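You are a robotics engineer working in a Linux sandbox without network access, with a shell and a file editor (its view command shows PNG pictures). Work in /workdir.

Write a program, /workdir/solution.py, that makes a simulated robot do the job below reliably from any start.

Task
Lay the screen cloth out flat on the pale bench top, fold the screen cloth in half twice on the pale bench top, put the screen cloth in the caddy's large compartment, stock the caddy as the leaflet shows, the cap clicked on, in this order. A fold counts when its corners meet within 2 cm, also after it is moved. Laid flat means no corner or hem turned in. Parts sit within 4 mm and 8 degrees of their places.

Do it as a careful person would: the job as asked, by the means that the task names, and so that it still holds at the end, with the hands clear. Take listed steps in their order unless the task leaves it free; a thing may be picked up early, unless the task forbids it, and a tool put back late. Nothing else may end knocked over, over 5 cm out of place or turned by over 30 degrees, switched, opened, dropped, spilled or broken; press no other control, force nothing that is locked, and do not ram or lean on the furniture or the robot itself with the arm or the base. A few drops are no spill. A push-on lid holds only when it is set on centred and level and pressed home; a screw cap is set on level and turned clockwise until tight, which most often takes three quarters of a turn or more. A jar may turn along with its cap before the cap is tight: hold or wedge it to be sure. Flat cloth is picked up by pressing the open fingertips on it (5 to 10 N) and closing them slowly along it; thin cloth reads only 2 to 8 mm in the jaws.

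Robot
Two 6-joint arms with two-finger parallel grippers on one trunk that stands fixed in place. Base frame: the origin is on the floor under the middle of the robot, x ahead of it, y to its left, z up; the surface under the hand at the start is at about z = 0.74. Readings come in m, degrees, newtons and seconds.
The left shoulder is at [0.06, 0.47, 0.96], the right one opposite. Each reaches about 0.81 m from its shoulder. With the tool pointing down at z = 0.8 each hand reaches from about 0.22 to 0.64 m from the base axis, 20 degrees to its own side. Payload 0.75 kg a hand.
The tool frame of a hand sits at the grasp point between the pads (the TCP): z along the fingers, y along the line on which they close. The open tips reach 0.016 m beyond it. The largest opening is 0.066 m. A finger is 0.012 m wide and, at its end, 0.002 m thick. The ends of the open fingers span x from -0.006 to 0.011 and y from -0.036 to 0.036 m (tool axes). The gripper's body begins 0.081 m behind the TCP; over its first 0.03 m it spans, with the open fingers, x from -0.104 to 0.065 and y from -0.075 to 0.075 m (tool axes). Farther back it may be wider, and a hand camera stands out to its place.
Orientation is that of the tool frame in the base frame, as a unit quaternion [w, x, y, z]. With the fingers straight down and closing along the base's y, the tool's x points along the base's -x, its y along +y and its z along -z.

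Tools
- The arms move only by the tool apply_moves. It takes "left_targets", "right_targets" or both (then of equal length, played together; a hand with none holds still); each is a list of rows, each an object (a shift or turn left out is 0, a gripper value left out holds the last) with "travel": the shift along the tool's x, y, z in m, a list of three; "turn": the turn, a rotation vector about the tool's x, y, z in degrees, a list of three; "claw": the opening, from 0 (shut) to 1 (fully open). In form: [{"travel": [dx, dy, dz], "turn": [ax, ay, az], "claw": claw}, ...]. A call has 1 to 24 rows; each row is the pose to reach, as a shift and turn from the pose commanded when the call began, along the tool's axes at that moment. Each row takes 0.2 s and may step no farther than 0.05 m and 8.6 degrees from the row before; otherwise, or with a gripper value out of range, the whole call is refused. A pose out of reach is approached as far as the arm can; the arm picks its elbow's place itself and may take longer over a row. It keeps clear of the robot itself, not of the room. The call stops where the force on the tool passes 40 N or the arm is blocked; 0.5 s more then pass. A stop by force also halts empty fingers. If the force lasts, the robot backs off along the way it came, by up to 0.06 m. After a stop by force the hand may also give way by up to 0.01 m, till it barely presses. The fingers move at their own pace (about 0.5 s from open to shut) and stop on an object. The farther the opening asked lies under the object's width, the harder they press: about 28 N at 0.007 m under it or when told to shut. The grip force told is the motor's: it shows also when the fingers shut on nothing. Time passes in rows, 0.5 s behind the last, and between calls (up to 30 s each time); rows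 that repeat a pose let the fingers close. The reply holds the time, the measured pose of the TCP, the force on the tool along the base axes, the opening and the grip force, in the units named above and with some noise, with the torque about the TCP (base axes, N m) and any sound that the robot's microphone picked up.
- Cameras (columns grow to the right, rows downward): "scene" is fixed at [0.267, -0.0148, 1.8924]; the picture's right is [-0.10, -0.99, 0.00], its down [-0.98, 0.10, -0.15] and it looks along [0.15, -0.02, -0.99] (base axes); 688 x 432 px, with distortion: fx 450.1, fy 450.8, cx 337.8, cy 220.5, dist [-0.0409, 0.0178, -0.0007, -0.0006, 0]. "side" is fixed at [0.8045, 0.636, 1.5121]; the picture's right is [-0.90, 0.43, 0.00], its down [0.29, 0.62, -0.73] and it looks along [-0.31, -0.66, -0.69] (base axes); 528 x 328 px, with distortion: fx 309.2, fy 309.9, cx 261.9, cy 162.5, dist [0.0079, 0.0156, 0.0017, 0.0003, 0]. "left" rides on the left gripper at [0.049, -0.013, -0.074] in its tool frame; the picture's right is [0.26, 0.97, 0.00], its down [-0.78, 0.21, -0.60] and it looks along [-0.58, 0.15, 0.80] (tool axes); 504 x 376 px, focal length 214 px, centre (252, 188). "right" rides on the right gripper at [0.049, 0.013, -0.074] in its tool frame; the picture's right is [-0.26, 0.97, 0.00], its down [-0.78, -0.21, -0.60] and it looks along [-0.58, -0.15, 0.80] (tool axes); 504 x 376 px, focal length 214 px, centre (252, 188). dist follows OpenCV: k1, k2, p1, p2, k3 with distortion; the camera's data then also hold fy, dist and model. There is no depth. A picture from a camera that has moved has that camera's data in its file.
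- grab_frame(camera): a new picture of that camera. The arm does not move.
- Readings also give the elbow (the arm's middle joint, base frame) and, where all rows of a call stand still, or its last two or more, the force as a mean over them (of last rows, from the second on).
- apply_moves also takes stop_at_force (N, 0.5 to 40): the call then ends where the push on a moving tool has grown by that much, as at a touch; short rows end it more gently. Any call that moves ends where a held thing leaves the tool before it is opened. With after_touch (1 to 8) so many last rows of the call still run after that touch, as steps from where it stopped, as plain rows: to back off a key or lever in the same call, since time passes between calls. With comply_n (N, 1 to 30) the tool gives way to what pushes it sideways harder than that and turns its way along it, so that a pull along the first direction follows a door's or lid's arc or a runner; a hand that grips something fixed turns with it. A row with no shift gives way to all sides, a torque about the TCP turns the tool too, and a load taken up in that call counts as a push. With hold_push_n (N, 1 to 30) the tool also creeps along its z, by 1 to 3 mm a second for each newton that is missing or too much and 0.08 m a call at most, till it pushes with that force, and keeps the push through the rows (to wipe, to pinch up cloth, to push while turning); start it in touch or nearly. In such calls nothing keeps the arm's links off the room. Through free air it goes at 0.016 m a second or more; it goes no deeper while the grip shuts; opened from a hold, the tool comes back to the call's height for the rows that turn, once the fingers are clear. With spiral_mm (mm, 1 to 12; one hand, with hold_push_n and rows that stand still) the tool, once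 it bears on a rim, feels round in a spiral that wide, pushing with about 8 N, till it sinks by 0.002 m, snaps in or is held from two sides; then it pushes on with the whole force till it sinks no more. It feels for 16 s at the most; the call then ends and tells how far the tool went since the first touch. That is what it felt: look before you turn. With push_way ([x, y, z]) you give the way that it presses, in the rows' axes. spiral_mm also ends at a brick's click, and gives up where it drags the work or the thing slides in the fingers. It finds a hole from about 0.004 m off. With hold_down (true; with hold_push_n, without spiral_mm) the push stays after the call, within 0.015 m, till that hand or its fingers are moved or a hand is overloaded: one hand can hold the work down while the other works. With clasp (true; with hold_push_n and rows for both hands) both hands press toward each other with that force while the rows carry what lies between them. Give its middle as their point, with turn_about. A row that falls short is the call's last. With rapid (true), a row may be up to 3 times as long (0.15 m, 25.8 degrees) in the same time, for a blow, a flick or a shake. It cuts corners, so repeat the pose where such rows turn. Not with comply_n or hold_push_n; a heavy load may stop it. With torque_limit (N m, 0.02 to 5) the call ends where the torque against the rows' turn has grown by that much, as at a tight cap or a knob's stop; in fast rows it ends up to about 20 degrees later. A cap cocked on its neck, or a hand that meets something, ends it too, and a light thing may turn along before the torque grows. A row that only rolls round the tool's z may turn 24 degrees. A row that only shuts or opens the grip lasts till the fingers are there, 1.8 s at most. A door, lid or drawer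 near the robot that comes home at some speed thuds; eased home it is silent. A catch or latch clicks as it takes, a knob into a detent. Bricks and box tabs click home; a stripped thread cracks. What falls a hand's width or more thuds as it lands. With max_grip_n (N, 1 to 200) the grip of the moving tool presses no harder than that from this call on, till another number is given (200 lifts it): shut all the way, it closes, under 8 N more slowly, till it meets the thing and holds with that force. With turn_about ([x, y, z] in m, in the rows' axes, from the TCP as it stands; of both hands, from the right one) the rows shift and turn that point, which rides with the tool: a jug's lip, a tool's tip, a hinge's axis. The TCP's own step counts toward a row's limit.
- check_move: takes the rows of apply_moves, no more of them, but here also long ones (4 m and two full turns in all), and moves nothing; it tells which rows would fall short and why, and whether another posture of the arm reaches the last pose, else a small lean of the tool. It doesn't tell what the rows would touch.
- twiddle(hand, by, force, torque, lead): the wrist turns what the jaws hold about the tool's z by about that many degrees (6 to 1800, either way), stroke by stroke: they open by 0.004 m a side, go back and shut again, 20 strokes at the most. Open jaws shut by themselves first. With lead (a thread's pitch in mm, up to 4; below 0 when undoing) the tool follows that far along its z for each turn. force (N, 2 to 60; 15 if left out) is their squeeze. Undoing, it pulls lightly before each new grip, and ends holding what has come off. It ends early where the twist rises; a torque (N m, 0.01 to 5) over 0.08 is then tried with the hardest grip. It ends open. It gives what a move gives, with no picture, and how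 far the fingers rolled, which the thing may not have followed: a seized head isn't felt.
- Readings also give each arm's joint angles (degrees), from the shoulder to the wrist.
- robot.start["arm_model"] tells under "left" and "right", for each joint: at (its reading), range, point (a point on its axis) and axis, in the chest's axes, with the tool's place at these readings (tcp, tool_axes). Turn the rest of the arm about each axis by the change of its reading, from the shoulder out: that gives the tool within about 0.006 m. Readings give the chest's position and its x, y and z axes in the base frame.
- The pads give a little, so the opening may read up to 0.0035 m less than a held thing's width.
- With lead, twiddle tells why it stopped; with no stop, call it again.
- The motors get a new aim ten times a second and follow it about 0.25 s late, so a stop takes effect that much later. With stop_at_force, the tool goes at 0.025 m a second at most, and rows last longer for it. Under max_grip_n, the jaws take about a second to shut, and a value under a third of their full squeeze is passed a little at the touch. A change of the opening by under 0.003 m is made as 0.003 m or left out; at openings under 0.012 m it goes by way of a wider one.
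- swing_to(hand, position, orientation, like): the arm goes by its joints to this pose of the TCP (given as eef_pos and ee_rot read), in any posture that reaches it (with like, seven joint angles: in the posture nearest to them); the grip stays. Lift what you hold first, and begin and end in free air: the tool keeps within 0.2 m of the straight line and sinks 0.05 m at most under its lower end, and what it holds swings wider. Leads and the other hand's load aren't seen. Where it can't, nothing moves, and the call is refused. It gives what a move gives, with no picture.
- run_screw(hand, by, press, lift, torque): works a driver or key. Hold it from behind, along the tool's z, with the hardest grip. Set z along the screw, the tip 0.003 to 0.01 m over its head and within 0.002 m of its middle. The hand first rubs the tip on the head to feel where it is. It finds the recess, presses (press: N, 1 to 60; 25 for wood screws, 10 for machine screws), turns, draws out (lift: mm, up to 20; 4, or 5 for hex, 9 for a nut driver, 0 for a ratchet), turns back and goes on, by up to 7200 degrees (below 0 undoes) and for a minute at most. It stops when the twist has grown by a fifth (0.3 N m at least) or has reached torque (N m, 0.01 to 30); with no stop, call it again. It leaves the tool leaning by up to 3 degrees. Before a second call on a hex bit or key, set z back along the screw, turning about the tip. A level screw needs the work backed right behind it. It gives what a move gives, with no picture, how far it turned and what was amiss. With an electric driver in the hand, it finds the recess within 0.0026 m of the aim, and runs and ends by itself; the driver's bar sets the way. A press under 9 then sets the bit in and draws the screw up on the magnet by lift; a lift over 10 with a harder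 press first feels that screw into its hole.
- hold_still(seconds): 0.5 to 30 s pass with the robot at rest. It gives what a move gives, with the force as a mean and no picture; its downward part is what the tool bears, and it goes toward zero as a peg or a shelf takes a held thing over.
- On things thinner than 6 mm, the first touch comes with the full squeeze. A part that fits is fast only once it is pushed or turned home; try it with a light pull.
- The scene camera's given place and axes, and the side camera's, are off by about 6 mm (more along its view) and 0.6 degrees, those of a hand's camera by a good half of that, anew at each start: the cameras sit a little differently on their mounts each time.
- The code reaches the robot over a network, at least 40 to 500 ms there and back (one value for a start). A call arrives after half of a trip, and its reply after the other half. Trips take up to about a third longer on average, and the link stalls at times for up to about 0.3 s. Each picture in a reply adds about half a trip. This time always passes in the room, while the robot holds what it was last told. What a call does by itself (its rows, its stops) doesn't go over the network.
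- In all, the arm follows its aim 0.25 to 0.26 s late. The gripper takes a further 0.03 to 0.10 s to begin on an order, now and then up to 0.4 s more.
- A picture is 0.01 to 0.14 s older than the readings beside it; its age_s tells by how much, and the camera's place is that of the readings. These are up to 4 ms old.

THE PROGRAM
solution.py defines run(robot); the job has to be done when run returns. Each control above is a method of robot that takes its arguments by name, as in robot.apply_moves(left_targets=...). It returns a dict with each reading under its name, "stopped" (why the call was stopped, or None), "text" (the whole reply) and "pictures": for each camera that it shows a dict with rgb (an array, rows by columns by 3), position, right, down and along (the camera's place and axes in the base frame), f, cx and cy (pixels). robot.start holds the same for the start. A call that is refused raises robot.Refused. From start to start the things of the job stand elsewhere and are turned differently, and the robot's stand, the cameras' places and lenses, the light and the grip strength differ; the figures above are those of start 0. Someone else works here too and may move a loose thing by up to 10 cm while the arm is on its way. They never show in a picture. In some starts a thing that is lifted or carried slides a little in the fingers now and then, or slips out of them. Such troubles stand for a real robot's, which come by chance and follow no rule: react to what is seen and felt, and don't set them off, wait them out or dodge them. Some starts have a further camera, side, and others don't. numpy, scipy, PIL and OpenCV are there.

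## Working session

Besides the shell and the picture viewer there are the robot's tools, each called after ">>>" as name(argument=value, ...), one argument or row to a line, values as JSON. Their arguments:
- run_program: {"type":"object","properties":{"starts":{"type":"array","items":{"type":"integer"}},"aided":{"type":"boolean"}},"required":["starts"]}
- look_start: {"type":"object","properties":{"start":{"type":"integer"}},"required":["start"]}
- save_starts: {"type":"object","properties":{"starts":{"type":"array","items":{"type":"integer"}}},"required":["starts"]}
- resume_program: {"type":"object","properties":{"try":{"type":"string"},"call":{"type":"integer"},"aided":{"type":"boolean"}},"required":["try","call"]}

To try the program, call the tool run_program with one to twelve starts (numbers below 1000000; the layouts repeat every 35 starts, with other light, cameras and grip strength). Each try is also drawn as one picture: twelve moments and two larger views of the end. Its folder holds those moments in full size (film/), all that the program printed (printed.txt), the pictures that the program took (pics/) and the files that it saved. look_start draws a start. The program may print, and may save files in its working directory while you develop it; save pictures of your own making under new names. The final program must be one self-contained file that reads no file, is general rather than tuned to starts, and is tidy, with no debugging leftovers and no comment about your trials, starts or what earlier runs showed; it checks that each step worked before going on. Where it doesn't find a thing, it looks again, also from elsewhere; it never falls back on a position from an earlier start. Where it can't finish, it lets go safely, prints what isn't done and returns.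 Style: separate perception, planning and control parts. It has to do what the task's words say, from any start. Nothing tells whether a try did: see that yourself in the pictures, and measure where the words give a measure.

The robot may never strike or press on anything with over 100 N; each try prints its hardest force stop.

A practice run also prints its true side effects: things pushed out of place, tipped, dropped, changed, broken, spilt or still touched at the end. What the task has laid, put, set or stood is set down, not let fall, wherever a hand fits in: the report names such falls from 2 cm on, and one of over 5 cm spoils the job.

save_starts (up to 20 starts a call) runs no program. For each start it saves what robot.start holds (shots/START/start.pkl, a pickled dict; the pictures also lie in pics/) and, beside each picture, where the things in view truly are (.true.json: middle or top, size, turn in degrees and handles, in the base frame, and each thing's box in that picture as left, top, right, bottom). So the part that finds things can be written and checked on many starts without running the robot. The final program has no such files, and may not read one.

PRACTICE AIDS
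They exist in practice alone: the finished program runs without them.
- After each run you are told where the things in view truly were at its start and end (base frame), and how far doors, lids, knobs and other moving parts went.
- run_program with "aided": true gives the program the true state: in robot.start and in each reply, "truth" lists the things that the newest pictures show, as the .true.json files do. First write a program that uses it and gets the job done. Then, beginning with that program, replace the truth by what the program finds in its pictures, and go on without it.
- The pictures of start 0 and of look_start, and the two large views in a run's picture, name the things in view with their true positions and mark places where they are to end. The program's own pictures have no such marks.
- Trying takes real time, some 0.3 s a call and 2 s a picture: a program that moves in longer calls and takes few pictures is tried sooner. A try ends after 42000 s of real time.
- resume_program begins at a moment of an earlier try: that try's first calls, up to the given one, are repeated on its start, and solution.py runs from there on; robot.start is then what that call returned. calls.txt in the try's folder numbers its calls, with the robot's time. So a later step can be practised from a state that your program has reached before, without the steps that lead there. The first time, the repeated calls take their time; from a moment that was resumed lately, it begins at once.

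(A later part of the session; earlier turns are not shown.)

```bash
cd /workdir; cp -r src dev/src_065; cat dev/ed.py; cat > /tmp/e1.py <<'EOF'
import sys; sys.path.insert(0,'/workdir/dev')
from ed import *
cut('src/34_plan_folds.py','TUNE.update(','def slanted(','''FOLD_HANG, SPINE_HANG = 0.129, 0.122          # how far the cloth hangs below the fingertips in the first and the second fold
RIDGE_LIFT = 0.02
SCOOP_WIDTHS = np.linspace(0.05, 0, 11)


def ways_about(best, ways):
    return {way: ((way - best) / 18) ** 2 for way in ways}


def drawing_out(hang):
    """Ways back from the end, and heights, along which a doubled cloth is drawn over the bench, taut, before it is lowered."""
    return [(hang + 0.095, hang + 0.012), (hang + 0.03, hang - 0.018), (0.088, hang - 0.034), (0.042, 0.058), (0.0, 0.012)]


def slipped_out(pose):
    return pose.shifted(-0.05 * pose.axes[:, 2])


def tipping_over(path, way, angle):
    """The path with the hand tipping over towards the heading way as it sinks, so that the fold in its fingers lies down."""
    shares = [np.clip((BENCH_Z + 0.1 - pose.tip[2]) / 0.08, 0, 1) for pose in path]
    turn = np.radians(angle) * np.r_[direction(way + 90), 0]
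    return [Pose.with_tip(pose.tip, turn_matrix(share * turn) @ pose.axes) for pose, share in zip(path, shares)]


def tipped_far(errors, paths, way, solids):
    """The paths with each hand tipping over as far as it can."""
    for side in SIDES[::-1]:
        for angle in range(45, 0, -5):
            path = tipping_over(paths[side], way, angle)
            if all(reach_left(errors[side], pose) > 1 for pose in [*path, slipped_out(path[-1])]) and paths_clear(
                    {hand: [*poses, slipped_out(poses[-1])] for hand, poses in {**paths, side: path}.items()}, solids):
                paths = {**paths, side: path}
                log('tipped', side, angle)  #D
                break
    return paths


def plan_hang_and_lay(errors, bench, grips, lifted, trail, tilts=(0, 0), wider=0.0):
    """Paths that raise the cloth by two pinches, lifted so high already, and lay it down on a trail; and their heading."""
    key, twists = bar_between(grips, lifted)
    top = np.r_[key[:2], BENCH_Z + trail.steps[0][1] + 0.033, key[3], key[4] + wider]
    rising = bar_paths(errors, [key, top], twists, tilts)
    if paths_clear(rising, bench.solids()) and (lay := plan_bar_lay(errors, bench, top, twists, trail, tilts)):
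        laying = tipped_far(errors, *lay, bench.solids())
        return {side: rising[side] + laying[side] for side in SIDES}, lay[1]
    return None


def plan_first_fold(errors, bench):
    """Pinches at the two ends of a middle line of the flat cloth, paths that lay it down doubled, and their heading.
    It is laid aslant, so that both hands can get at the line of the second fold."""
    frame, options = bench.cloth.frame(), []
    middles = (frame + np.roll(frame, 1, 0)) / 2
    for ends in middles[[[0, 2], [2, 0], [1, 3], [3, 1]]]:
        along = unit(ends[1] - ends[0])
        spots = [Spot(end + 0.014 * way, heading(along), 0, 0.04) for end, way in zip(ends, (along, -along))]
        options += itertools.islice(pinch_pairs(errors, spots, bench.solids()), 4)
    trail = Trail(drawing_out(FOLD_HANG), sheet_shape(HEM_GAP, 0.14, 0.025), ways_about(155, range(135, 181, 9)), (0.33, -0.08))
    for grips in sorted(options, key=lambda grips: sum(grip.cost for grip in grips.values())):
        if lay := plan_hang_and_lay(errors, bench, grips, 0.035, trail):
            return grips, *lay
    return None


def spine_grips(errors, bench, ends):
    """The ways to hold a ridge by its ends, the first with the left hand, which leans away to make room; best first."""
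    yaw, solids = heading(ends[1] - ends[0]), bench.solids()
    angles = itertools.product(range(27, 46, 3), (0, 8, 16, 24), range(-12, 21, 4))
    for left, roll, right in sorted(angles, key=lambda three: np.abs(three) @ [1, 2, 0.7]):
        grips = {"left": Pinch(ends[0], yaw, left, PINCH_OPENING, roll=roll), "right": Pinch(ends[1], yaw, right, 0.026)}
        holding = grips["right"].above(0.014)
        if (all(grip.possible(errors[side], solids) for side, grip in grips.items())
                and paths_apart({"left": [grips["left"].above(height) for height in (0, 0.03, 0.07, 0.11)], "right": [holding]}) > 0.012
                and transit({"left": stowed("left"), "right": holding}, {"left": grips["left"].hovering(errors["left"])}, 0.25)):
            yield grips


def plan_second_fold(errors, bench):
    """The right hand's grips from the middle of the first fold to the middle of the open side, the left hand's grip
    by the first fold, paths that lay the cloth down with its spine towards the caddy, and their heading."""
    closed, opposite = (bench.cloth.side_facing(sign * bench.fold_faces)[0] for sign in (1, -1))
    inward = unit(opposite - closed)
    places = np.linspace(closed + 0.016 * inward, opposite - 0.014 * inward, 6)
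    trail = Trail(drawing_out(SPINE_HANG), sheet_shape(0.125, 0.135), ways_about(-100, range(-131, -90, 8)), (bench.corner[0] + 0.18, -0.08))
    for grips in itertools.islice(spine_grips(errors, bench, (closed + 0.02 * inward, places[-1])), 0, 12, 3):
        if lay := plan_hang_and_lay(errors, bench, grips, RIDGE_LIFT, trail, [grip.tilt for grip in grips.values()], 0.004):
            log('F2 plan', mm(closed), round(heading(inward)), [g.tilt for g in grips.values()], [mm(p[-1].tip[:2]) for p in lay[0].values()], lay[1])  #D
            return [replace(grips["right"], place=place) for place in places], grips["left"], *lay
    return None


''')
cut('src/51_cloth_skills.py','def take_ridge(','def scoop(','''def take_ridge(rig, side, grip, height):
    """Close the fingers, which are over it already, at that height on a ridge that stands up from the cloth."""
    rig.move(side, grip.above(height + grip.opening / 2 * np.sin(np.radians(grip.roll))), speed=0.06)
    close_slowly(rig, {side: grip})
    check_hold(rig, [side], FOUR_LAYERS)


def crease(rig, side, grips):
    """Pinch the doubled cloth at its fold, where both layers rise, and work that ridge across it grip by grip.
    If the first pinch has the upper layer only, it is made again nearer to the fold."""
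    pinch(rig, {side: replace(grips[0], opening=0.05)}, 4.0, RIDGE_LIFT)
    again = [replace(grips[0], place=grips[0].place - 0.008 * direction(grips[0].yaw))] * (rig.arms[side].width < FOUR_LAYERS)
    for grip in again + grips[1:-1]:
        rig.grip({side: grip.opening})
        take_ridge(rig, side, grip, 0.012)
        rig.move(side, grip.above(RIDGE_LIFT), speed=0.08)
    rig.grip({side: grips[-1].opening})
    take_ridge(rig, side, grips[-1], 0.014)


''')
cut('src/51_cloth_skills.py','def slip_out(','def put_down_anyhow(','''def slip_out(rig, sides):
    """Let go with slanted hands: draw the lower fingers out from under the cloth before lifting them."""
    rig.grip({side: LET_GO for side in sides}, rows=2)
    rig.glide({side: slipped_out(rig.arms[side].goal) for side in sides}, speed=0.12)


''')
rep('64_fold_jobs.py','''    follow(rig, paths)
    release(rig, SIDES)
''','''    follow(rig, paths)
    slip_out(rig, SIDES)
''')
rep('64_fold_jobs.py','''grip.above(0.035))
    take_ridge(rig, "left", grip)''','''grip.above(0.055))
    take_ridge(rig, "left", grip, 0.016)''')
rep('64_fold_jobs.py','''  #D
    release(rig, SIDES)''','''  #D
    slip_out(rig, SIDES)''')
rep('64_fold_jobs.py','''    slip_out(rig, "right")
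''','''    slip_out(rig, ["right"])
    rig.move("right", rig.arms["right"].goal.shifted(UP * (SAFE_Z - rig.arms["right"].goal.tip[2])))
''')
rep('31_plan_hands.py','''def paying_out(hang, end=0.008, drag=0.0):
    """Ways back from the end, and heights, along which a hanging cloth first grazes the bench and is then paid out.
    With drag it is drawn along for longer, which sweeps its lower corners out behind it."""
    return [(hang + 0.04 + 2 * drag, hang + 0.012), (hang - 0.025 + drag, hang - 0.02),
            (0.42 * hang + drag / 2, max(0.55 * hang, end + 0.03)), (0.0, end)]''','''def paying_out(hang, end=0.008):
    """Ways back from the end, and heights, along which a hanging cloth first grazes the bench and is then paid out."""
    return [(hang + 0.04, hang + 0.012), (hang - 0.025, hang - 0.02), (0.42 * hang, max(0.55 * hang, end + 0.03)), (0.0, end)]''')
EOF
python3 /tmp/e1.py; grep -n "def drawn_back" -A14 src/*.py; cd dev; python3 build.py dbg.py t10.py; python3 a29.py 2>&1 | cut -c1-200; cat d10.py
```

```text
def sub(p,*pairs):
    p='/workdir/'+p; s=open(p).read()
    for a,b in pairs:
        assert s.count(a)==1,(p,a,s.count(a)); s=s.replace(a,b)
    open(p,'w').write(s)
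def cut(p,a,b,new):
    p='/workdir/'+p; s=open(p).read(); i=s.index(a); j=s.index(b,i) if b else len(s); open(p,'w').write(s[:i]+new+s[j:])

def rep(p,a,b): sub('src/'+p,(a,b))
src/32_plan_parts.py:30:def drawn_back(pose, z=SAFE_Z - 0.012):
src/32_plan_parts.py-31-    """The pose from which the hand comes in along its fingers, with its tips above all that stands near."""
src/32_plan_parts.py-32-    shift = pose.axes[:, 2] * max(z - pose.tip[2], 0.04) / min(pose.axes[2, 2], -0.5)
src/32_plan_parts.py-33-    return pose.shifted(np.minimum(shift, [0.02, 1, 1]))
src/32_plan_parts.py-34-
src/32_plan_parts.py-35-
src/32_plan_parts.py-36-def grasp_cost(errors, pose, opening, solids, cloth):
src/32_plan_parts.py-37-    """What speaks against a grasp and the way to it; None if it cannot be made."""
src/32_plan_parts.py-38-    way = [Pose(place, pose.axes) for place in np.linspace(pose.place, drawn_back(pose).place, 5)]
src/32_plan_parts.py-39-    spare = min(reach_left(errors, step) for step in (way[0], way[-1], pose.shifted(UP * 0.05)))
src/32_plan_parts.py-40-    if spare < 2:
src/32_plan_parts.py-41-        return None
src/32_plan_parts.py-42-    balls = np.vstack([hand_balls(step, opening) for step in way])
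src/32_plan_parts.py-43-    room = clearance(balls, solids)
src/32_plan_parts.py-44-    if room < 0.002 or (pose.point(HAND_BALLS[:, :3])[:, 2] - HAND_BALLS[:, 3]).min() < BENCH_Z + 0.006:
    tipped right 30
    tipped left 20
-0.05 -0.05 ([[386, 59], [304, -194]], 162, [0.34, -0.5])
    tipped right 45
    tipped left 15
    F2 plan [328, -62] -18 [30, 0] [[338, -75], [452, -110]] -107
    carry plan [388, -115] -107 45
    carry True 0.6 s
    carry plan [388, -115] -107 45
    tipped right 30
    tipped left 45
-0.05 0 ([[374, 59], [291, -194]], 162, [0.71, -0.5])
    tipped right 45
    tipped left 5
    F2 plan [316, -62] -18 [30, 0] [[311, -96], [429, -114]] -99
    carry plan [366, -128] -99 45
    carry True 0.5 s
    carry plan [366, -128] -99 45
    tipped right 30
    tipped left 45
-0.05 0.05 ([[361, 59], [279, -194]], 162, [0.71, -0.5])
    tipped right 45
    tipped left 5
    F2 plan [303, -62] -18 [30, 0] [[311, -83], [429, -102]] -99
    carry plan [366, -116] -99 45
    carry True 0.6 s
    carry plan [366, -116] -99 45
    tipped right 30
    tipped left 45
-0.05 0.1 ([[361, 96], [279, -156]], 162, [0.71, -0.5])
    tipped right 45
    tipped left 5
    F2 plan [303, -25] -18 [30, 0] [[311, -83], [429, -102]] -99
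    carry plan [366, -116] -99 40
    carry True 0.5 s
    carry plan [366, -116] -99 40
    tipped right 40
    tipped left 30
0 -0.05 ([[424, 34], [341, -219]], 162, [0.5, -0.64])
    tipped right 45
    tipped left 10
    F2 plan [366, -87] -18 [30, 0] [[376, -75], [489, -110]] -107
    carry plan [426, -115] -107 45
    carry True 0.5 s
    carry plan [426, -115] -107 45
    tipped right 30
    tipped left 40
0 0 ([[418, 51], [297, -186]], 153, [0.64, -0.5])
    tipped right 45
    tipped left 5
    F2 plan [342, -60] -27 [30, 0] [[351, -88], [464, -122]] -107
    carry plan [401, -127] -107 45
    carry True 0.5 s
    carry plan [401, -127] -107 45
    tipped right 30
    tipped left 45
0 0.05 ([[386, 59], [304, -194]], 162, [0.71, -0.5])
    tipped right 45
    tipped left 10
    F2 plan [328, -62] -18 [30, 0] [[349, -71], [466, -89]] -99
    carry plan [404, -103] -99 45
    carry True 0.5 s
    carry plan [404, -103] -99 45
    tipped right 30
    tipped left 45
0 0.1 ([[374, 96], [291, -156]], 162, [0.71, -0.5])
    tipped right 45
    tipped left 10
    F2 plan [316, -25] -18 [30, 0] [[349, -71], [466, -89]] -99
    carry plan [404, -103] -99 45
    carry True 0.5 s
    carry plan [404, -103] -99 45
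    tipped right 35
    tipped left 45
0.05 -0.05 ([[378, -24], [337, -286]], 171, [0.71, -0.57])
    F2 plan [340, -152] -9 [27, -4] [[404, -105], [511, -155]] -115
    carry plan [448, -151] -115 45
    carry True 0.6 s
    carry plan [448, -151] -115 45
    tipped right 40
    tipped left 45
0.05 0 ([[391, 14], [349, -249]], 171, [0.71, -0.64])
    tipped right 45
    F2 plan [353, -115] -9 [33, 0] [[401, -88], [514, -122]] -107
    carry plan [451, -127] -107 45
    carry True 0.5 s
    carry plan [451, -127] -107 45
    tipped right 40
    tipped left 45
0.05 0.05 ([[424, 59], [341, -194]], 162, [0.71, -0.64])
    tipped right 45
    tipped left 10
    F2 plan [366, -62] -18 [30, 0] [[388, -63], [502, -97]] -107
    carry plan [438, -102] -107 45
    carry True 0.6 s
    carry plan [438, -102] -107 45
    tipped right 40
    tipped left 45
0.05 0.1 ([[391, 89], [349, -174]], 171, [0.71, -0.64])
    tipped right 45
    tipped left 5
    F2 plan [353, -40] -9 [36, 4] [[386, -71], [504, -89]] -99
    carry plan [441, -103] -99 45
    carry True 0.6 s
    carry plan [441, -103] -99 45
from dry import *
import traceback,time
for dx,dy in ((0,0),(0.05,0.1),(-0.05,-0.05),(0.05,-0.05),(0,0.1)):
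    rig=make(); b=bench_at(dx,dy); b.cloth=rect((0.43+dx,-0.12+dy),0,0.294,0.294); st=[-2]; last=[None]
    def rel(f):
        def g(rig,s): last[0]=np.mean([rig.arms[k].pose.tip[:2] for k in ([s] if isinstance(s,str) else s)],0); return f(rig,s)
        return g
    if not hasattr(S,'_r'): S._r=(S.release,S.slip_out)
    S.release,S.slip_out=map(rel,S._r)
    def look(rig,b):
        rig.stow(*S.SIDES); st[0]+=1
        if st[0]>0: b.cloth=rect(last[0]-0.055*b.fold_faces,S.heading(b.fold_faces),0.145,0.294 if st[0]==1 else 0.147)
    S.look_at_cloth=look; t=time.time(); S.log('=====',dx,dy)
    try: S.put_cloth_away(rig,b,[])
    except Exception: S.log(traceback.format_exc())
    S.log('cpu',time.time()-t)
print(''.join(l[:200] for l in open('log.txt') if not any(k in l for k in (' TR ','pinched','hold','site','CHECK','LAYERS','ridge','WOULD'))))
```

```bash
cd /workdir; cat > /tmp/e1.py <<'EOF'
import sys; sys.path.insert(0,'/workdir/dev')
from ed import *
cut('src/34_plan_folds.py','def tipped_far(','def plan_hang_and_lay(','''def tipped_far(errors, paths, way, solids):
    """The paths with each hand tipping over as far as it can."""
    for side in SIDES[::-1]:
        for angle in range(45, 0, -5):
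            option = {**paths, side: tipping_over(paths[side], way, angle)}
            whole = {hand: [*path, path[-1], slipped_out(path[-1])] for hand, path in option.items()}
            if all(reach_left(errors[side], pose) > 1 for pose in whole[side]) and paths_clear(whole, solids):
                paths = option
                log('tipped', side, angle)  #D
                break
    return paths


''')
sub('dev/dry.py',("def make():","""_cf=S.Arm.command_for
def cf(a,pose):
    r=S.reach_left(a.errors,pose)
    if not r>=0: S.log('OUT OF REACH',a.side,S.mm(pose.tip),r)
    return _cf(a,pose)
S.Arm.command_for=cf
def make():"""))
EOF
python3 /tmp/e1.py; cd dev; python3 build.py dbg.py t10.py; python3 d10.py 2>&1 | cut -c1-170 | head -80
```

```text
[0 t0] ===== 0 0
[0 t0] slack []
[0 t0] tipped right 25
[0 t0] tipped left 40
[0 t0] STEP lay the cloth out flat True [294.0, 294.0]
[1 t0] tipped right 25
[1 t0] tipped left 40
[1 t0] tipped right 25
[1 t0] tipped left 40
[19 t37] STEP fold it in half True [145.0, 294.0]
[20 t38] tipped right 45
[20 t38] tipped left 5
[20 t38] F2 plan [341.9, -59.6] -27 [27, -8] [[352.5, -88.2], [462.5, -121.8]] -107
[49 t93] creased corners [[280, 30, 741], [574, 30, 741], [574, -264, 741], [280, -264, 741]] gaps [294, 416, 294, 294, 416, 294] open 1 top 0.75 
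[55 t104] both corners [[280, 30, 741], [574, 30, 741], [574, -264, 741], [280, -264, 741]] gaps [294, 416, 294, 294, 416, 294] open 1 top 0.75 
[59 t107] both corners [[280, 30, 741], [574, 30, 741], [574, -264, 741], [280, -264, 741]] gaps [294, 416, 294, 294, 416, 294] open 1 top 0.75 
[62 t112] laid corners [[280, 30, 741], [574, 30, 741], [574, -264, 741], [280, -264, 741]] gaps [294, 416, 294, 294, 416, 294] open 1 top 0.75 
[68 t127] STEP fold it in half again True [145.0, 147.0]
[69 t128] carry plan [402.4, -121.7] -107 45
[78 t156] STEP put it in the caddy True [145.0, 147.0]
[79 t156] cpu 1.4210536479949951
[0 t0] ===== 0.05 0.1
[0 t0] slack []
[0 t0] tipped right 40
[0 t0] tipped left 45
[0 t0] STEP lay the cloth out flat True [294.0, 294.0]
[1 t0] tipped right 40
[1 t0] tipped left 45
[1 t0] tipped right 40
[1 t0] tipped left 45
[19 t38] STEP fold it in half True [145.0, 294.0]
[20 t38] tipped right 45
[20 t38] tipped left 5
[20 t38] F2 plan [352.7, -39.8] -9 [39, 4] [[388.2, -71.0], [501.8, -89.0]] -99
[48 t91] creased corners [[280, 30, 741], [574, 30, 741], [574, -264, 741], [280, -264, 741]] gaps [294, 416, 294, 294, 416, 294] open 1 top 0.75 
[54 t103] both corners [[280, 30, 741], [574, 30, 741], [574, -264, 741], [280, -264, 741]] gaps [294, 416, 294, 294, 416, 294] open 1 top 0.75 
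[58 t106] both corners [[280, 30, 741], [574, 30, 741], [574, -264, 741], [280, -264, 741]] gaps [294, 416, 294, 294, 416, 294] open 1 top 0.75 
[61 t111] laid corners [[280, 30, 741], [574, 30, 741], [574, -264, 741], [280, -264, 741]] gaps [294, 416, 294, 294, 416, 294] open 1 top 0.75 
[67 t126] STEP fold it in half again True [145.0, 147.0]
[68 t126] carry plan [442.3, -97.3] -99 45
[76 t152] STEP put it in the caddy True [145.0, 147.0]
[77 t153] cpu 1.4784080982208252
[0 t0] ===== -0.05 -0.05
[0 t0] slack []
[0 t0] tipped right 25
[0 t0] tipped left 15
[0 t0] STEP lay the cloth out flat True [294.0, 294.0]
[1 t0] tipped right 25
[1 t0] tipped left 15
[1 t0] tipped right 25
[1 t0] tipped left 15
[19 t36] STEP fold it in half True [145.0, 294.0]
[20 t36] tipped right 45
[20 t36] tipped left 10
[20 t36] F2 plan [328.4, -62.1] -18 [27, -8] [[340.0, -75.7], [450.0, -109.3]] -107
[49 t92] creased corners [[280, 30, 741], [574, 30, 741], [574, -264, 741], [280, -264, 741]] gaps [294, 416, 294, 294, 416, 294] open 1 top 0.75 
[55 t104] both corners [[280, 30, 741], [574, 30, 741], [574, -264, 741], [280, -264, 741]] gaps [294, 416, 294, 294, 416, 294] open 1 top 0.75 
[59 t106] both corners [[280, 30, 741], [574, 30, 741], [574, -264, 741], [280, -264, 741]] gaps [294, 416, 294, 294, 416, 294] open 1 top 0.75 
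[62 t111] laid corners [[280, 30, 741], [574, 30, 741], [574, -264, 741], [280, -264, 741]] gaps [294, 416, 294, 294, 416, 294] open 1 top 0.75 
[68 t126] STEP fold it in half again True [145.0, 147.0]
[69 t127] carry plan [389.9, -109.2] -107 45
[78 t155] STEP put it in the caddy True [145.0, 147.0]
[79 t156] cpu 1.4822602272033691
[0 t0] ===== 0.05 -0.05
[0 t0] slack []
[0 t0] tipped right 35
[0 t0] tipped left 45
[0 t0] STEP lay the cloth out flat True [294.0, 294.0]
[1 t0] tipped right 35
[1 t0] tipped left 45
[1 t0] tipped right 35
[1 t0] tipped left 45
[19 t37] STEP fold it in half True [145.0, 294.0]
[20 t37] tipped right 45
[20 t37] F2 plan [340.2, -152.3] -9 [27, -4] [[396.8, -111.2], [493.2, -173.8]] -123
[48 t90] creased corners [[280, 30, 741], [574, 30, 741], [574, -264, 741], [280, -264, 741]] gaps [294, 416, 294, 294, 416, 294] open 1 top 0.75 
[54 t102] both corners [[280, 30, 741], [574, 30, 741], [574, -264, 741], [280, -264, 741]] gaps [294, 416, 294, 294, 416, 294] open 1 top 0.75 
[58 t105] both corners [[280, 30, 741], [574, 30, 741], [574, -264, 741], [280, -264, 741]] gaps [294, 416, 294, 294, 416, 294] open 1 top 0.75 
[61 t110] laid corners [[280, 30, 741], [574, 30, 741], [574, -264, 741], [280, -264, 741]] gaps [294, 416, 294, 294, 416, 294] open 1 top 0.75 
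[67 t126] STEP fold it in half again True [145.0, 147.0]
```

```bash
cd /workdir; cat src/52_part_skills.py src/62_part_jobs.py
```

```text
# ======================================================================================
# Control: taking, carrying and seating parts
# ======================================================================================

PART_GRIP = 16                    # N: enough to carry and seat a part, and gentle on the cap and the bulb
NUDGES = [(-0.7, 0), (-3, 0), (-1, 2), (-1, -2), (1.8, 0)]      # mm away from the shoulder and across, to find a hole


class Handler:
    """One hand's work on one part, from the first look to letting go."""

    def __init__(self, rig, bench, part, plan):
        self.rig, self.bench, self.part, self.plan = rig, bench, part, plan
        self.side, self.arm = plan.side, rig.arms[plan.side]
        self.grip = self.held = self.view = None          # the part is at self.held with the hand at self.grip

    def pose_for(self, foot):
        return pose_to_put(self.grip, self.held, Sighting(self.part, foot, UP), self.plan.put_yaw)

    @property
    def foot(self):
        return self.held.carried(self.grip, self.arm.pose).foot

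    def check_hold(self):
        if self.arm.width < self.part.grip_width * 0.6 or "left the" in (self.rig.reply["stopped"] or ""):
            self.held = None
            raise Mishap(f"the {self.part.name} is not in the fingers")

    def go(self, path):
        stopped = self.rig.play({self.side: path})["stopped"]
        self.check_hold()
        if stopped or length(self.arm.pose.tip - self.arm.goal.tip) > 0.025:
            self.rig.resume(self.side)
            raise Mishap(f"the hand fell short: {stopped}")

    def go_to(self, pose, speed=0.08):
        self.go(straight(self.arm.goal, pose, speed))

    def take(self):
        """Look once more from close by, then grip the part."""
        rig, plan, expected = self.rig, self.plan, self.bench.loose[self.part]
        rig.fetch(self.side, drawn_back(grasp_pose(expected, plan.take_yaw, plan.lean)), FULL_OPENING)
        seen = self.bench.update_from_hand(rig.look(self.side), self.part)
        log('take', self.part.name, plan.side, plan.lean, plan.take_yaw, plan.put_yaw, 'seen', seen and (mm(seen.foot), round(seen.tilt), round(float(seen.score), 2)), true_part(rig, self.part))  #D
        if seen is None:
            del self.bench.loose[self.part]
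            raise Mishap(f"the {self.part.name} is not where it was")
        if length(seen.middle - expected.middle) > 0.012 or seen.axis @ expected.axis < 0.96:
            raise Mishap(f"the {self.part.name} has moved")
        pose = grasp_pose(seen, plan.take_yaw, plan.lean)
        if rig.move(self.side, drawn_back(pose), pose, speed=0.12, opening=wide_opening(self.part))["stopped"]:
            raise Mishap(f"the hand met something on its way to the {self.part.name}")
        rig.settle(self.side)
        if length(self.arm.pose.tip - pose.tip) > 0.004:
            raise Mishap(f"the hand does not get to the {self.part.name}")
        across = self.arm.pose.axes[:, 1]
        self.grip, self.held = self.arm.pose, replace(seen, foot=seen.foot + across * ((self.arm.pose.place - seen.middle) @ across))
        rig.grip({self.side: 0.0}, rows=1, max_grip_n=PART_GRIP)
        log('gripped', self.arm.width, true_part(rig, self.part))  #D
        self.check_hold()
        del self.bench.loose[self.part]

    def lift(self):
        """Raise the part to carrying height, upright."""
        if self.held.standing:
            self.go_to(self.arm.goal.shifted(UP * (CARRY_Z - self.held.foot[2])))
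        else:
            self.go(self.checked(raising_path(self.arm.errors, self.grip, self.held, self.bench.solids())))
        self.inspect()
        if self.foot[2] < CARRY_Z - 0.006:
            self.go_to(self.arm.goal.shifted(UP * (CARRY_Z - self.foot[2])))
            self.inspect()

    def checked(self, path):
        if path is None:
            raise Mishap(f"there is no way to carry the {self.part.name}")
        return path

    def inspect(self):
        """See how the part sits in the fingers now, and give the picture without it."""
        self.view, hand = self.rig.look(self.side), self.arm.pose
        guess = self.held.carried(self.grip, hand)
        keep(self.view, 'held', self)  #D
        seen = fit_held(self.view, guess, hand)
        log('inspect', 'shift', mm(hand.local(seen.foot) - hand.local(guess.foot)), 'tilt %.1f' % seen.tilt, 'score %.2f' % seen.score, 'foot', mm(seen.foot), 'w', self.arm.width, true_part(self.rig, self.part))  #D
        shot(self.view, 'held', seen.pieces())  #D
        if seen.score < 0.4:
            raise Mishap(f"the {self.part.name} sits badly in the fingers")
        self.grip, self.held = hand, seen
        return hide(self.view, seen, margin=4)

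    def carry(self, pose):
        hand = self.arm.goal
        self.go(self.checked(carry_path(self.arm.errors, hand, self.held.carried(self.grip, hand), pose, self.bench.solids())))

    def lower(self, deepest):
        """Go down by small steps till the hand lags behind because the part bears on something."""
        for _ in range(int(deepest / 0.003)):
            if self.arm.pose.tip[2] - self.arm.goal.tip[2] > 0.0015:
                break
            self.go_to(self.arm.goal.shifted(-UP * 0.003), speed=0.02)

    def let_go(self):
        self.rig.grip({self.side: narrow_opening(self.part)}, rows=3)
        self.held = None
        self.rig.withdraw(self.side)

    def set_down(self, foot):
        """Stand the part on the bench, and see that it stays up."""
        self.carry(self.pose_for(at_height(foot, CARRY_Z)))
        self.inspect()
        self.go_to(self.pose_for(foot + UP * 0.016))
        self.inspect()
        self.rig.ease_down(self.side, self.pose_for(foot + UP * 0.004))
        self.go_to(self.pose_for(foot - UP * 0.002), speed=0.02)
        self.lower(0.012)
        log('down', mm(self.arm.pose.tip - self.arm.goal.tip), self.arm.force, true_part(self.rig, self.part))  #D
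        self.bench.loose[self.part] = resting(self.part, foot, foot[2])
        self.let_go()
        self.bench.update_from_hand(self.rig.look(self.side), self.part)
        log('set', mm(foot), true_part(self.rig, self.part))  #D

    def stand_up(self):
        self.lift()
        self.set_down(self.plan.goal.foot)

    def lay_down(self):
        """Take a lying part to where it can be stood up."""
        pose = grasp_pose(self.plan.goal, self.plan.put_yaw, self.plan.lean)
        self.go_to(self.arm.goal.shifted(UP * 0.045))
        self.carry(pose.shifted(UP * 0.045))
        self.go_to(pose, speed=0.05)
        self.bench.loose[self.part] = self.plan.goal
        self.let_go()

    def find_socket(self):
        """Bring the part beside its socket and see where the middle of its rim is."""
        bench = self.bench
        above = self.pose_for(at_height(bench.seat(self.part).foot, OVER_CADDY_Z))
        self.carry(peeping_pose(self.arm.errors, bench, self.grip, self.held, self.view, above, bench.solids()))
        view = bench.without_seated(self.inspect())
        caddy, shine = fit_sockets(view, bench.caddy, self.part, [part for part in SOCKETS if part not in bench.seated])
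        log('socket', mm(caddy.middle - bench.caddy.middle), 'shine %.2f' % shine, 'share %.2f' % rim_in_view(view, caddy, self.part).mean(), mm(caddy.place(SOCKETS[self.part][0])))  #D
        shot(view, 'socket', [(rim_points(caddy, self.part), None)])  #D
        if shine < 0.1:
            raise Mishap(f"the socket of the {self.part.name} cannot be seen")
        bench.note_caddy(caddy)
        return rim_points(caddy, self.part).mean(0)

    def find_collar(self):
        """Bring the cap over the bottle and see where the middle of the bottle's collar is."""
        bottle = self.bench.seat(BOTTLE)
        beside = bottle.at(BOTTLE.height + 0.016) + 0.06 * unit(at_height(self.foot - bottle.foot, 0))
        if self.foot[2] < bottle.at(COLLAR)[2]:
            self.carry(self.pose_for(at_height(beside, OVER_CADDY_Z + 0.04)))
            self.go_to(self.pose_for(beside))
        self.go_to(self.pose_for(bottle.at(BOTTLE.height + 0.016)))
        seen = fit_seated(self.inspect(), bottle, CADDY.top)
        log('bottle', mm(seen.at(COLLAR)), '%.2f tilt %.1f' % (seen.score, seen.tilt), true_part(self.rig, BOTTLE))  #D
        shot(self.view, 'bottle', seen.pieces())  #D
        if seen.score < 0.4:
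            raise Mishap(f"the {BOTTLE.name} cannot be seen in its socket")
        self.go_to(self.pose_for(seen.at(BOTTLE.height + 0.008)))
        return seen.at(COLLAR)

    def sink(self, find_hole):
        """Lower the part's foot to just below a rim, trying round about if it bears on the rim."""
        for nudge in NUDGES:
            hole = find_hole()
            aim = hole + rot_z(heading(hole - SHOULDER[self.side])) @ at_height(nudge, 0) / 1000
            self.go_to(self.pose_for(aim + UP * 0.015))
            self.inspect()
            self.rig.ease_down(self.side, self.pose_for(aim + UP * 0.003))
            log('above', mm(self.foot - hole), true_part(self.rig, self.part))  #D
            self.go_to(self.pose_for(aim - UP * 0.009), speed=0.025)
            log('sunk', mm(self.foot - hole), self.arm.force, true_part(self.rig, self.part))  #D
            if self.foot[2] < hole[2] - 0.0045:
                return
            self.go_to(self.pose_for(aim + UP * 0.022))
        raise Mishap(f"the {self.part.name} does not go in")

    def seat(self):
        """Stand the part in its socket."""
        self.lift()
        self.sink(self.find_socket)
        self.go_to(self.pose_for(self.bench.seat(self.part).foot - UP * 0.001), speed=0.04)
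        log('seated', mm(self.arm.pose.tip - self.arm.goal.tip), self.arm.force, true_part(self.rig, self.part))  #D
        self.let_go()

    def put_on_bottle(self):
        """Set the cap on the bottle's collar."""
        self.lift()
        self.sink(self.find_collar)
        self.go_to(self.arm.goal.shifted(-UP * 0.003), speed=0.03)
        self.let_go()


def press_cap(rig, top):
    """Press on the top of the cap with the right hand's shut fingers; True if it clicks."""
    arm, radial = rig.arms["right"], heading(top - SHOULDER["right"])
    pose = reaching(arm.errors, top + at_height(0.005 * direction(radial), 0.0), radial, tilt=6)
    push = -UP - at_height(0.35 * direction(radial), 0)             # the soft arm gives outwards
    rig.fetch("right", pose.shifted(UP * 0.04), 0.0)
    rig.move("right", pose.shifted(UP * 0.016))
    rig.ease_down("right", pose.shifted(UP * 0.004))
    rig.move("right", pose, speed=0.02)
    idle = arm.force[2]
    for depth in np.arange(0.01, 0.085, 0.008):
        stopped = rig.move("right", pose.shifted(push * depth), speed=0.03)["stopped"]
        log('press', round(depth, 3), mm(arm.pose.tip - pose.tip), arm.force, true_part(rig, CAP))  #D
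        if stopped or "snap" in rig.heard or abs(arm.force[2] - idle) > 30 or length(arm.pose.tip - pose.tip) > 0.009:
            break
    rig.move("right", pose, pose.shifted(UP * 0.02), speed=0.05)
    rig.withdraw("right")
    return "snap" in rig.heard


# ======================================================================================
# The job: clearing room and stocking the caddy
# ======================================================================================

STOCKING_ORDER = (BOTTLE, CAP, BRUSH, TUBE, BULB)
SEARCH_POSES = [("left", 5, 0.33), ("left", 5, 0.5), ("left", 35, 0.5), ("left", 45, 0.34),
                ("right", 55, 0.4), ("right", 35, 0.5), ("right", 5, 0.42), ("right", -15, 0.3)]


def survey(rig, bench):
    """Look at the whole bench with the arms out of the way."""
    rig.stow(*SIDES)
    bench.update(rig.look("scene", 2))


def hand_views(rig, z=0.97):
    """Pictures of the bench from the hands' cameras, one at a time."""
    for side, azimuth, reach in SEARCH_POSES:
        rig.fetch(side, polar_pose(side, azimuth, reach, z), FULL_OPENING)
        yield rig.look(side)


def find_bench(rig, scene):
    """The bench with the caddy and the tray on it; what the scene camera does not show, the hands' cameras look for."""
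    bench, views = Bench(scene), hand_views(rig, 1.05)
    while not (bench.caddy and bench.tray):
        view = next(views, None)
        if view is None:
            raise Trouble("the caddy and the tray cannot both be found")
        bench.update_boxes(view, only_missing=True)
        survey(rig, bench)
    return bench


def search(rig, bench, part):
    """If it is not known where a part is, look for it from above and then with the hands' cameras."""
    if part not in bench.loose:
        survey(rig, bench)
    return part in bench.loose or any(bench.update_from_hand(view, part) for view in hand_views(rig))


def locate(rig, bench, part):
    if not search(rig, bench, part):
        raise Trouble(f"the {part.name} cannot be found")
    return bench.loose[part]


def handle(rig, bench, part, plan, finish):
    """Take a part and finish with it as told. After a mishap, stand it somewhere if it is still held."""
    handler = Handler(rig, bench, part, plan)
    try:
        handler.take()
        finish(handler)
        return True
    except Mishap as mishap:
        log('MISHAP', mishap)  #D
        bench.failed[part].append(plan)
        rescue(handler)
        return False


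def rescue(handler):
    """Stand a held part on a free spot close by; failing that, lower it where it is."""
    errors, part = handler.arm.errors, handler.part
    try:
        if handler.held and handler.view:
            here = handler.held.carried(handler.grip, handler.arm.goal).foot
            handler.go_to(handler.arm.goal.shifted(UP * max(OVER_CADDY_Z - here[2], 0.035 * (part is CAP))))
            for spot in free_spots(handler.bench, part, [], lambda spots: length(spots - here[:2])):
                for _, yaw in grasps(errors, spot, handler.plan.lean, narrow_opening(part), handler.bench.solids()):
                    handler.plan = replace(handler.plan, put_yaw=yaw)
                    if can_turn(errors, handler.arm.goal, handler.pose_for(at_height(spot.foot, CARRY_Z))):
                        return handler.set_down(spot.foot)
    except Mishap as mishap:
        log('MISHAP in rescue', mishap)  #D
    try:
        if handler.held:
            handler.lower(handler.arm.pose.tip[2] - BENCH_Z)
    except Mishap:
        pass
    handler.let_go()


def shift_part(rig, bench, part, keep_out, cost):
    """Bring a part to the cheapest free spot that a hand can reach; False if there is no way."""
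    plan = plan_shift(rig.errors, bench, locate(rig, bench, part), keep_out, cost)
    if plan:
        handle(rig, bench, part, plan, Handler.stand_up if plan.goal.standing else Handler.lay_down)
    return plan is not None


def make_way(rig, bench, part, keep_out):
    """Move the nearest neighbour of a part that no hand can get at."""
    here = bench.loose[part].middle[:2]
    apart = {other: length(sighting.middle[:2] - here) for other, sighting in bench.loose.items() if other is not part}
    return any(shift_part(rig, bench, other, keep_out + [Solid(here, 0, radius=0.17)], lambda spots: length(spots - here))
               for other in sorted(apart, key=lambda other: (other is BRUSH, apart[other])) if apart[other] < 0.16)


def clear_room(rig, bench):
    """Stand the parts aside that are in the way of the work on the cloth."""
    left_out = []
    for _ in range(12):
        survey(rig, bench)
        in_way = [part for part in bench.in_the_way() if part not in left_out]
        if not in_way:
            break
        part = max(in_way, key=lambda part: bench.loose[part].middle[1])
        here, keep_out = bench.loose[part].middle[:2], [bench.work_area(0.09)]
        no_nearer = [Solid(here - [0, 1], 0, half=(1, 1.05))]
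        if not (shift_part(rig, bench, part, keep_out, lambda spots: length(spots - here) - spots[:, 1])
                or shift_part(rig, bench, part, no_nearer, lambda spots: length(spots - SHOULDER["left"][:2]))):
            left_out.append(part)


def stock_part(rig, bench, part):
    """Put one part in its place, by way of the middle of the bench if the right hand cannot reach it."""
    relay = lambda spots: length(spots - [bench.corner[0] + 0.14, -0.06])
    for _ in range(12):
        survey(rig, bench)
        sighting, rig.heard = locate(rig, bench, part), ""
        plan = sighting.standing and plan_transfer(rig.errors["right"], bench, sighting, [bench.seat(part)], bench.failed[part])
        if plan and plan.cost < 8:
            if handle(rig, bench, part, plan, Handler.put_on_bottle if part is CAP else Handler.seat):
                seen = bench.in_seat(rig.look("right"), part)
                if seen:
                    if part is CAP:
                        click_cap(rig, seen)
                    return bench.seated.append(part)
        elif not shift_part(rig, bench, part, [], relay) and not make_way(rig, bench, part, []):
            raise Trouble(f"no hand can get at the {part.name}")
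    raise Trouble(f"the {part.name} could not be put in its place")


def click_cap(rig, cap):
    if "snap" not in rig.heard and not any(press_cap(rig, cap.at(CAP.height)) for _ in range(3)):
        raise Trouble("the cap does not click on")


def still_seated(rig, bench, part):
    """Look at a part in the caddy from above, from up to three sides."""
    place = bench.seat(part).foot[:2]
    for turn in (0, -35, 35):
        yaw = heading(place - SHOULDER["right"][:2]) + turn
        pose = reaching(rig.arms["right"].errors, at_height(place - 0.01 * direction(yaw), SAFE_Z), yaw)
        if pose:
            rig.fetch("right", pose, FULL_OPENING)
            if bench.in_seat(rig.look("right"), part):
                return True
    return False


def stock_caddy(rig, bench):
    """Put all the parts in their places, then see that they are all still there."""
    for _ in range(3):
        for part in STOCKING_ORDER:
            if part not in bench.seated:
                stock_part(rig, bench, part)
                log('STOCKED', part.name)  #D
        for part in STOCKING_ORDER[::-1]:
            under_cap = part is BOTTLE and CAP in bench.seated
            if not under_cap and not still_seated(rig, bench, part):
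                bench.seated.remove(part)
        if len(bench.seated) == len(STOCKING_ORDER):
            return
    raise Trouble("the parts do not stay in their places")
```

```bash
cd /workdir/runs/055_start15; n=$(grep -n "STOCKED" log.txt | tail -1 | cut -d: -f1); grep -n STOCKED log.txt; tail -n +$((n-22)) log.txt | cut -c1-230; ls s*.jpg | tail -12
```

```text
163:[361 t706] STOCKED screen cleaner
188:[422 t798] STOCKED pump cap
200:[444 t839] STOCKED dusting brush
221:[491 t915] STOCKED swab tube
244:    put_cloth_away(rig,bench,[]); stock_caddy(rig,bench); log('ALL STOCKED')
[496 t927] hand sees air bulb [480.0, 420.5, 740.0] tilt 0 col 0.87 crisp 0.82 TRUE([482.0, 418.0] foot 740.0 tilt 0)
[496 t927] take air bulb left 12 0 300 seen ([480.0, 420.5, 740.0], 0, 0.87) TRUE([482.0, 418.0] foot 740.0 tilt 0)
[500 t934] gripped 0.0428 TRUE([482.0, 419.0] foot 740.0 tilt 1)
[502 t936] inspect shift [-1.6, 0.3, 2.5] tilt 0.3 score 0.72 foot [483.1, 420.9, 781.6] w 0.0412 TRUE([483.0, 419.0] foot 783.0 tilt 1)
[505 t943] inspect shift [-0.5, -0.2, 0.2] tilt 0.1 score 0.73 foot [384.6, -39.8, 782.3] w 0.0412 TRUE([383.0, -39.0] foot 784.0 tilt 1)
[507 t945] inspect shift [-0.1, 0.2, 0.1] tilt 0.4 score 0.74 foot [384.5, -39.6, 753.5] w 0.0412 TRUE([383.0, -39.0] foot 756.0 tilt 1)
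[511 t950] down [-0.1, 0.3, 2.2] [ 0.4 -0.6  1.9] TRUE([382.0, -39.0] foot 742.0 tilt 1)
[514 t953] hand sees air bulb [381.5, -38.4, 740.0] tilt 0 col 0.85 crisp 0.82 TRUE([381.0, -40.0] foot 740.0 tilt 0)
[514 t953] set [384.0, -40.0, 740.0] TRUE([381.0, -40.0] foot 740.0 tilt 0)
[519 t963] hand sees air bulb [381.6, -35.7, 740.0] tilt 0 col 0.87 crisp 0.83 TRUE([381.0, -40.0] foot 740.0 tilt 0)
[519 t963] take air bulb right 22 60 45 seen ([381.6, -35.7, 740.0], 0, 0.87) TRUE([381.0, -40.0] foot 740.0 tilt 0)
[522 t969] gripped 0.0432 TRUE([381.0, -40.0] foot 740.0 tilt 0)
[524 t970] inspect shift [-2.1, -0.9, 1.9] tilt 0.4 score 0.68 foot [384.1, -30.7, 783.5] w 0.0412 TRUE([383.0, -36.0] foot 785.0 tilt 0)
[527 t979] inspect shift [0.1, 0.6, 0.4] tilt 0.4 score 0.73 foot [625.0, -550.8, 793.6] w 0.0412 TRUE([621.0, -555.0] foot 799.0 tilt 0)
[527 t979] socket [-2.2, -1.1] shine 0.48 share 1.00 [602.8, -506.5]
[529 t982] inspect shift [0.8, -0.1, 0.1] tilt 0.1 score 0.75 foot [603.4, -507.1, 780.9] w 0.0412 TRUE([600.0, -511.0] foot 786.0 tilt 0)
[532 t986] above [-1.3, 0.1, 2.5] TRUE([598.0, -511.0] foot 773.0 tilt 0)
[533 t987] sunk [-0.6, 2.1, -5.1] [-4.7  2.1  6.9] TRUE([600.0, -508.0] foot 763.0 tilt 4)
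[534 t988] seated [6.7, 9.1, 12.4] [ 0.2  2.3 11.4] TRUE([610.0, -499.0] foot 754.0 tilt 17)
[537 t992] in_seat air bulb [-0.0, -26.0, -3.1] tilt 19.5 score 0.55 TRUE([630.0, -472.0] foot 744.0 tilt 67)
[541 t999] Traceback (most recent call last):
  File "solution.py", line 3372, in run
    put_cloth_away(rig,bench,[]); stock_caddy(rig,bench); log('ALL STOCKED')
                                  ~~~~~~~~~~~^^^^^^^^^^^
  File "solution.py", line 2941, in stock_caddy
    stock_part(rig, bench, part)
    ~~~~~~~~~~^^^^^^^^^^^^^^^^^^
  File "solution.py", line 2914, in stock_part
    raise Trouble(f"no hand can get at the {part.name}")
<run_path>.Trouble: no hand can get at the air bulb

[541 t999] real 1565.6081430912018
s481_held.jpg
s481_socket.jpg
s483_held.jpg
s491_seat.jpg
s502_held.jpg
s505_held.jpg
s507_held.jpg
s524_held.jpg
s527_held.jpg
s527_socket.jpg
s529_held.jpg
s537_seat.jpg
```

```bash
cd /workdir/runs; ls 055_start15 | grep -v -E '^(s|c|k)[0-9]' ; grep -i -E "caddy|bulb" 055_start15/*.txt | grep -v log.txt | cut -c1-400 | head; cd ../dev; python3 z.py 3 '055_start15/s52[79]_[sh]*.jpg' '055_start15/s537*.jpg'; grep -n "SOCKETS\s*=" -B12 -A8 ../src/*.py | cut -c1-220; grep -n "^BULB\|^BOTTLE\|^CAP \|^TUBE\|^BRUSH" -A2 ../src/*.py | cut -c1-240
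```

```text
calls.txt
film
film.png
log.txt
pics
printed.txt
ready.pkl
solution.py
st1_217.pkl
st2_238.pkl
st3_306.pkl
st4_317.pkl
../src/24_bench.py-1-
../src/24_bench.py-2-
../src/24_bench.py-3-# ======================================================================================
../src/24_bench.py-4-# Perception: the caddy's sockets, and what is known of the bench
../src/24_bench.py-5-# ======================================================================================
../src/24_bench.py-6-
../src/24_bench.py-7-BENCH_WIDTH, WIDTH_IN_USE = 1.24, 1.06      # leads lie along the right end
../src/24_bench.py-8-LINING = 0.004                    # the floors of the tray and the caddy lie this high above the bench
../src/24_bench.py-9-TRAY = Solid(np.zeros(2), BENCH_Z + 0.018, half=(0.04, 0.125))
../src/24_bench.py-10-CADDY = Solid(np.zeros(2), BENCH_Z + 0.036, half=(0.14, 0.106))
../src/24_bench.py-11-COMPARTMENT = Solid(np.array([-0.036, 0.0]), BENCH_Z + LINING, half=(0.1, 0.101))
../src/24_bench.py:12:SOCKETS = {     # from left to right as the leaflet has them: place in the caddy, height and middle radius of the rim
../src/24_bench.py-13-    BOTTLE: ((0.103, 0.0762), 0.0357, 0.021), BRUSH: ((0.103, 0.0282), 0.0357, 0.0103),
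../src/24_bench.py-14-    TUBE: ((0.103, -0.0148), 0.0357, 0.0155), BULB: ((0.103, -0.072), 0.0252, 0.0175)}
../src/24_bench.py-15-TRUNK = [Solid(np.zeros(2), 0.843, half=(0.16, 0.284)), Solid(np.zeros(2), 0.808, half=(0.189, 0.5)),
../src/24_bench.py-16-         *(Solid(SHOULDER[side][:2], 0.885, 0.121) for side in SIDES)]      # what the arms keep clear of by themselves
../src/24_bench.py-17-COLLAR = 0.103                    # the height on the bottle of the collar over which the cap goes
../src/24_bench.py-18-CAP_SEAT = 0.0925                 # the height on the bottle of the cap's lower edge when it is on
../src/24_bench.py-19-
../src/24_bench.py-20-
../src/23_things_view.py:113:BOTTLE = Part("screen cleaner", ((0, 17.6, 23, 18, None), (23, 18, 76.6, 18, "blue"), (76.6, 18, 86, 18, "white"),
../src/23_things_view.py-114-                                 (86, 18, 90.5, 14.2, "white"), (90.5, 11.2, 103, 11.2, "white"),
../src/23_things_view.py-115-                                 (103, 6.6, 118, 6.5, "white")), (1, 4), 0.064, 0.036)
../src/23_things_view.py:116:CAP = Part("pump cap", ((0, 13, 31, 13, "blue"),), (0,), 0.022, 0.027)
../src/23_things_view.py:117:BRUSH = Part("dusting brush", ((0, 8, 12, 8, None), (12, 8, 64.3, 8, "orange"), (64.3, 8.3, 79.2, 8.3, None),
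../src/23_things_view.py-118-                               (79.2, 7.5, 104, 12, "dark"), (104, 12, 112, 8.6, "dark")), (1, 4), 0.058, 0.016, 88,
../src/23_things_view.py-119-             (38, 45, 52))
../src/23_things_view.py:120:TUBE = Part("swab tube", ((0, 13, 34, 13, "white"), (34, 13, 74, 13, "green"), (74, 13, 78.7, 13, None),
../src/23_things_view.py-121-                          (78.7, 13.4, 90, 13.4, "green")), (3,), 0.07, 0.027)
../src/23_things_view.py:122:BULB = Part("air bulb", ((0, 15, 18.4, 15, "red"), (18.4, 15, 33, 22.5, "red"), (33, 22.5, 46, 25, "red"),
../src/23_things_view.py-123-                         (46, 25, 62, 20.5, "red"), (62, 20.5, 78, 7.5, "red"), (78, 5.4, 122, 1.8, "dark")),
../src/23_things_view.py-124-            (3,), 0.051, 0.05, 78, soft=(1, 2, 3))
```

View /workdir/view/a.png

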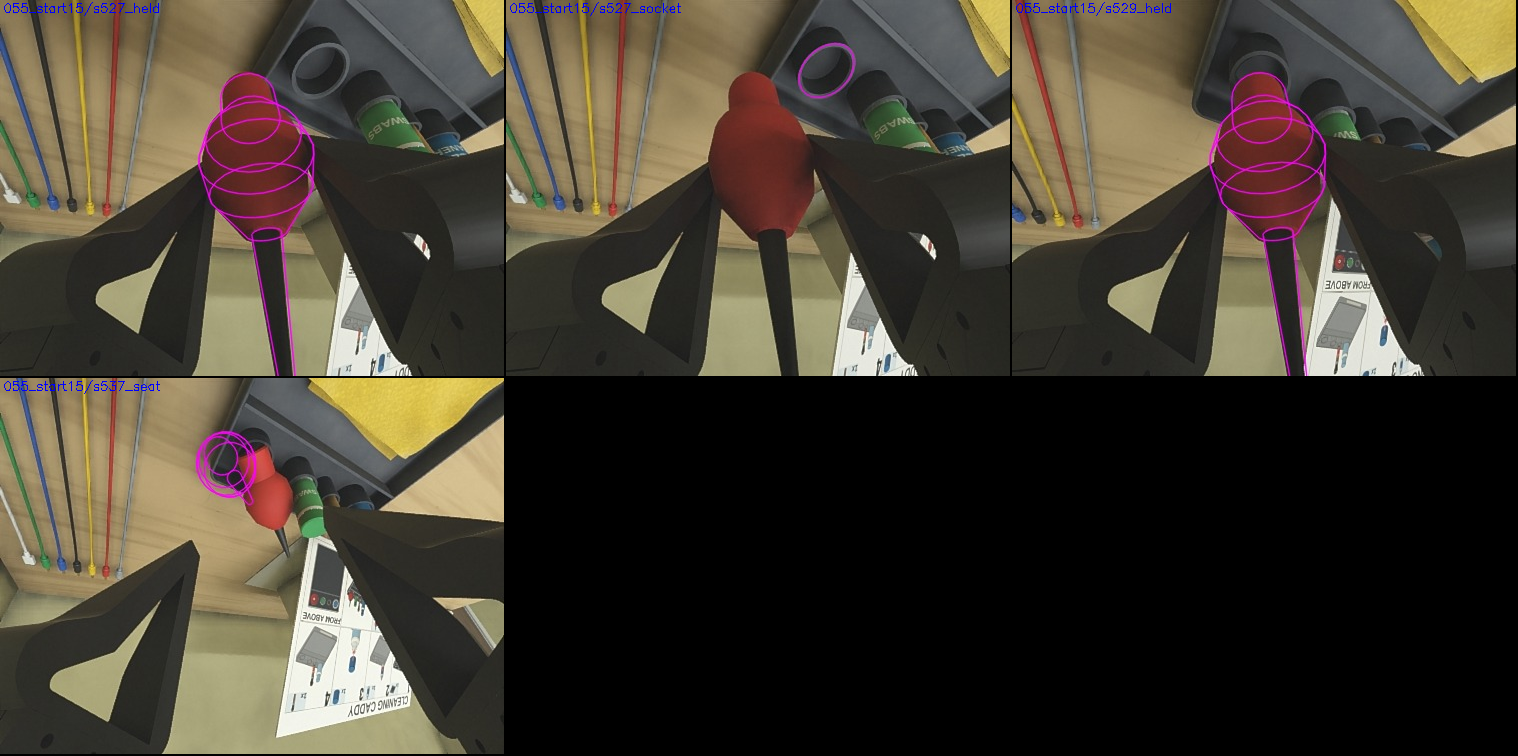

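```bash
cd /workdir/dev; cat > a30.py <<'EOF'
import glob,re,pickle,numpy as np,os
from lib import *
rows=[]
for d in sorted(glob.glob('/workdir/runs/0*_start*')):
    if not os.path.exists(d+'/log.txt'): continue
    L=open(d+'/log.txt').read().split('\n'); part=None
    for i,l in enumerate(L):
        m=re.search(r'\] take (\w+ \w+) (\w+) (\d+)',l)
        if m: part=m[1]; lean=m[3]
        if '] above [' in l and part and part!='pump cap':
            n=int(l[1:].split()[0]); ks=[k for k in sorted(glob.glob(d+'/k*_held.pkl')) if int(os.path.basename(k)[1:4])<=n]
            if not ks: continue
            T=pickle.load(open(ks[-1],'rb'))['truth']; c=[v for k,v in T.items() if 'caddy' in k]
            t=re.search(r'TRUE\(\[(.*?)\] foot ([\d.]+)',l)
            if not c or not t: continue
            c=c[0]; P=[p for p in PARTS if p.name==part][0]
            yaw=wrap(c.get('turn',c.get('yaw',0)),90)
            s=np.array(c['centre'][:2])+rot_z(yaw)[:2,:2]@np.array(SOCKETS[P][0]); tr=np.array(eval(t[1]))
            a=eval(re.search(r'above (\[.*?\])',l)[1]); e=rot_z(-heading(s-SHOULDER['right'][:2]))[:2,:2]@(tr-1000*s)
            nx=' '.join(re.sub(r'TRUE.*tilt','t',re.sub(r'^\[.*?\] ','',re.sub(r'\] \[.*?\] TRUE','] TRUE',x))) for x in L[i+1:i+3] if 'sunk' in x or 'seated' in x)
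            rows.append((part,d[14:],'err %5.1f %5.1f'%tuple(e),'dz %4.1f'%(float(t[2])-(740+1000*SOCKETS[P][1]+a[2])),nx))
for r in sorted(rows):
    if int(r[1][:3])>=24: print(r[0][:5],*r[1:])
EOF
python3 a30.py | cut -c1-150 | tail -100
```

```text
Traceback (most recent call last):
  File "/workdir/dev/a30.py", line 18, in <module>
    s=np.array(c['centre'][:2])+rot_z(yaw)[:2,:2]@np.array(SOCKETS[P][0]); tr=np.array(eval(t[1]))
               ~^^^^^^^^^^
KeyError: 'centre'
```

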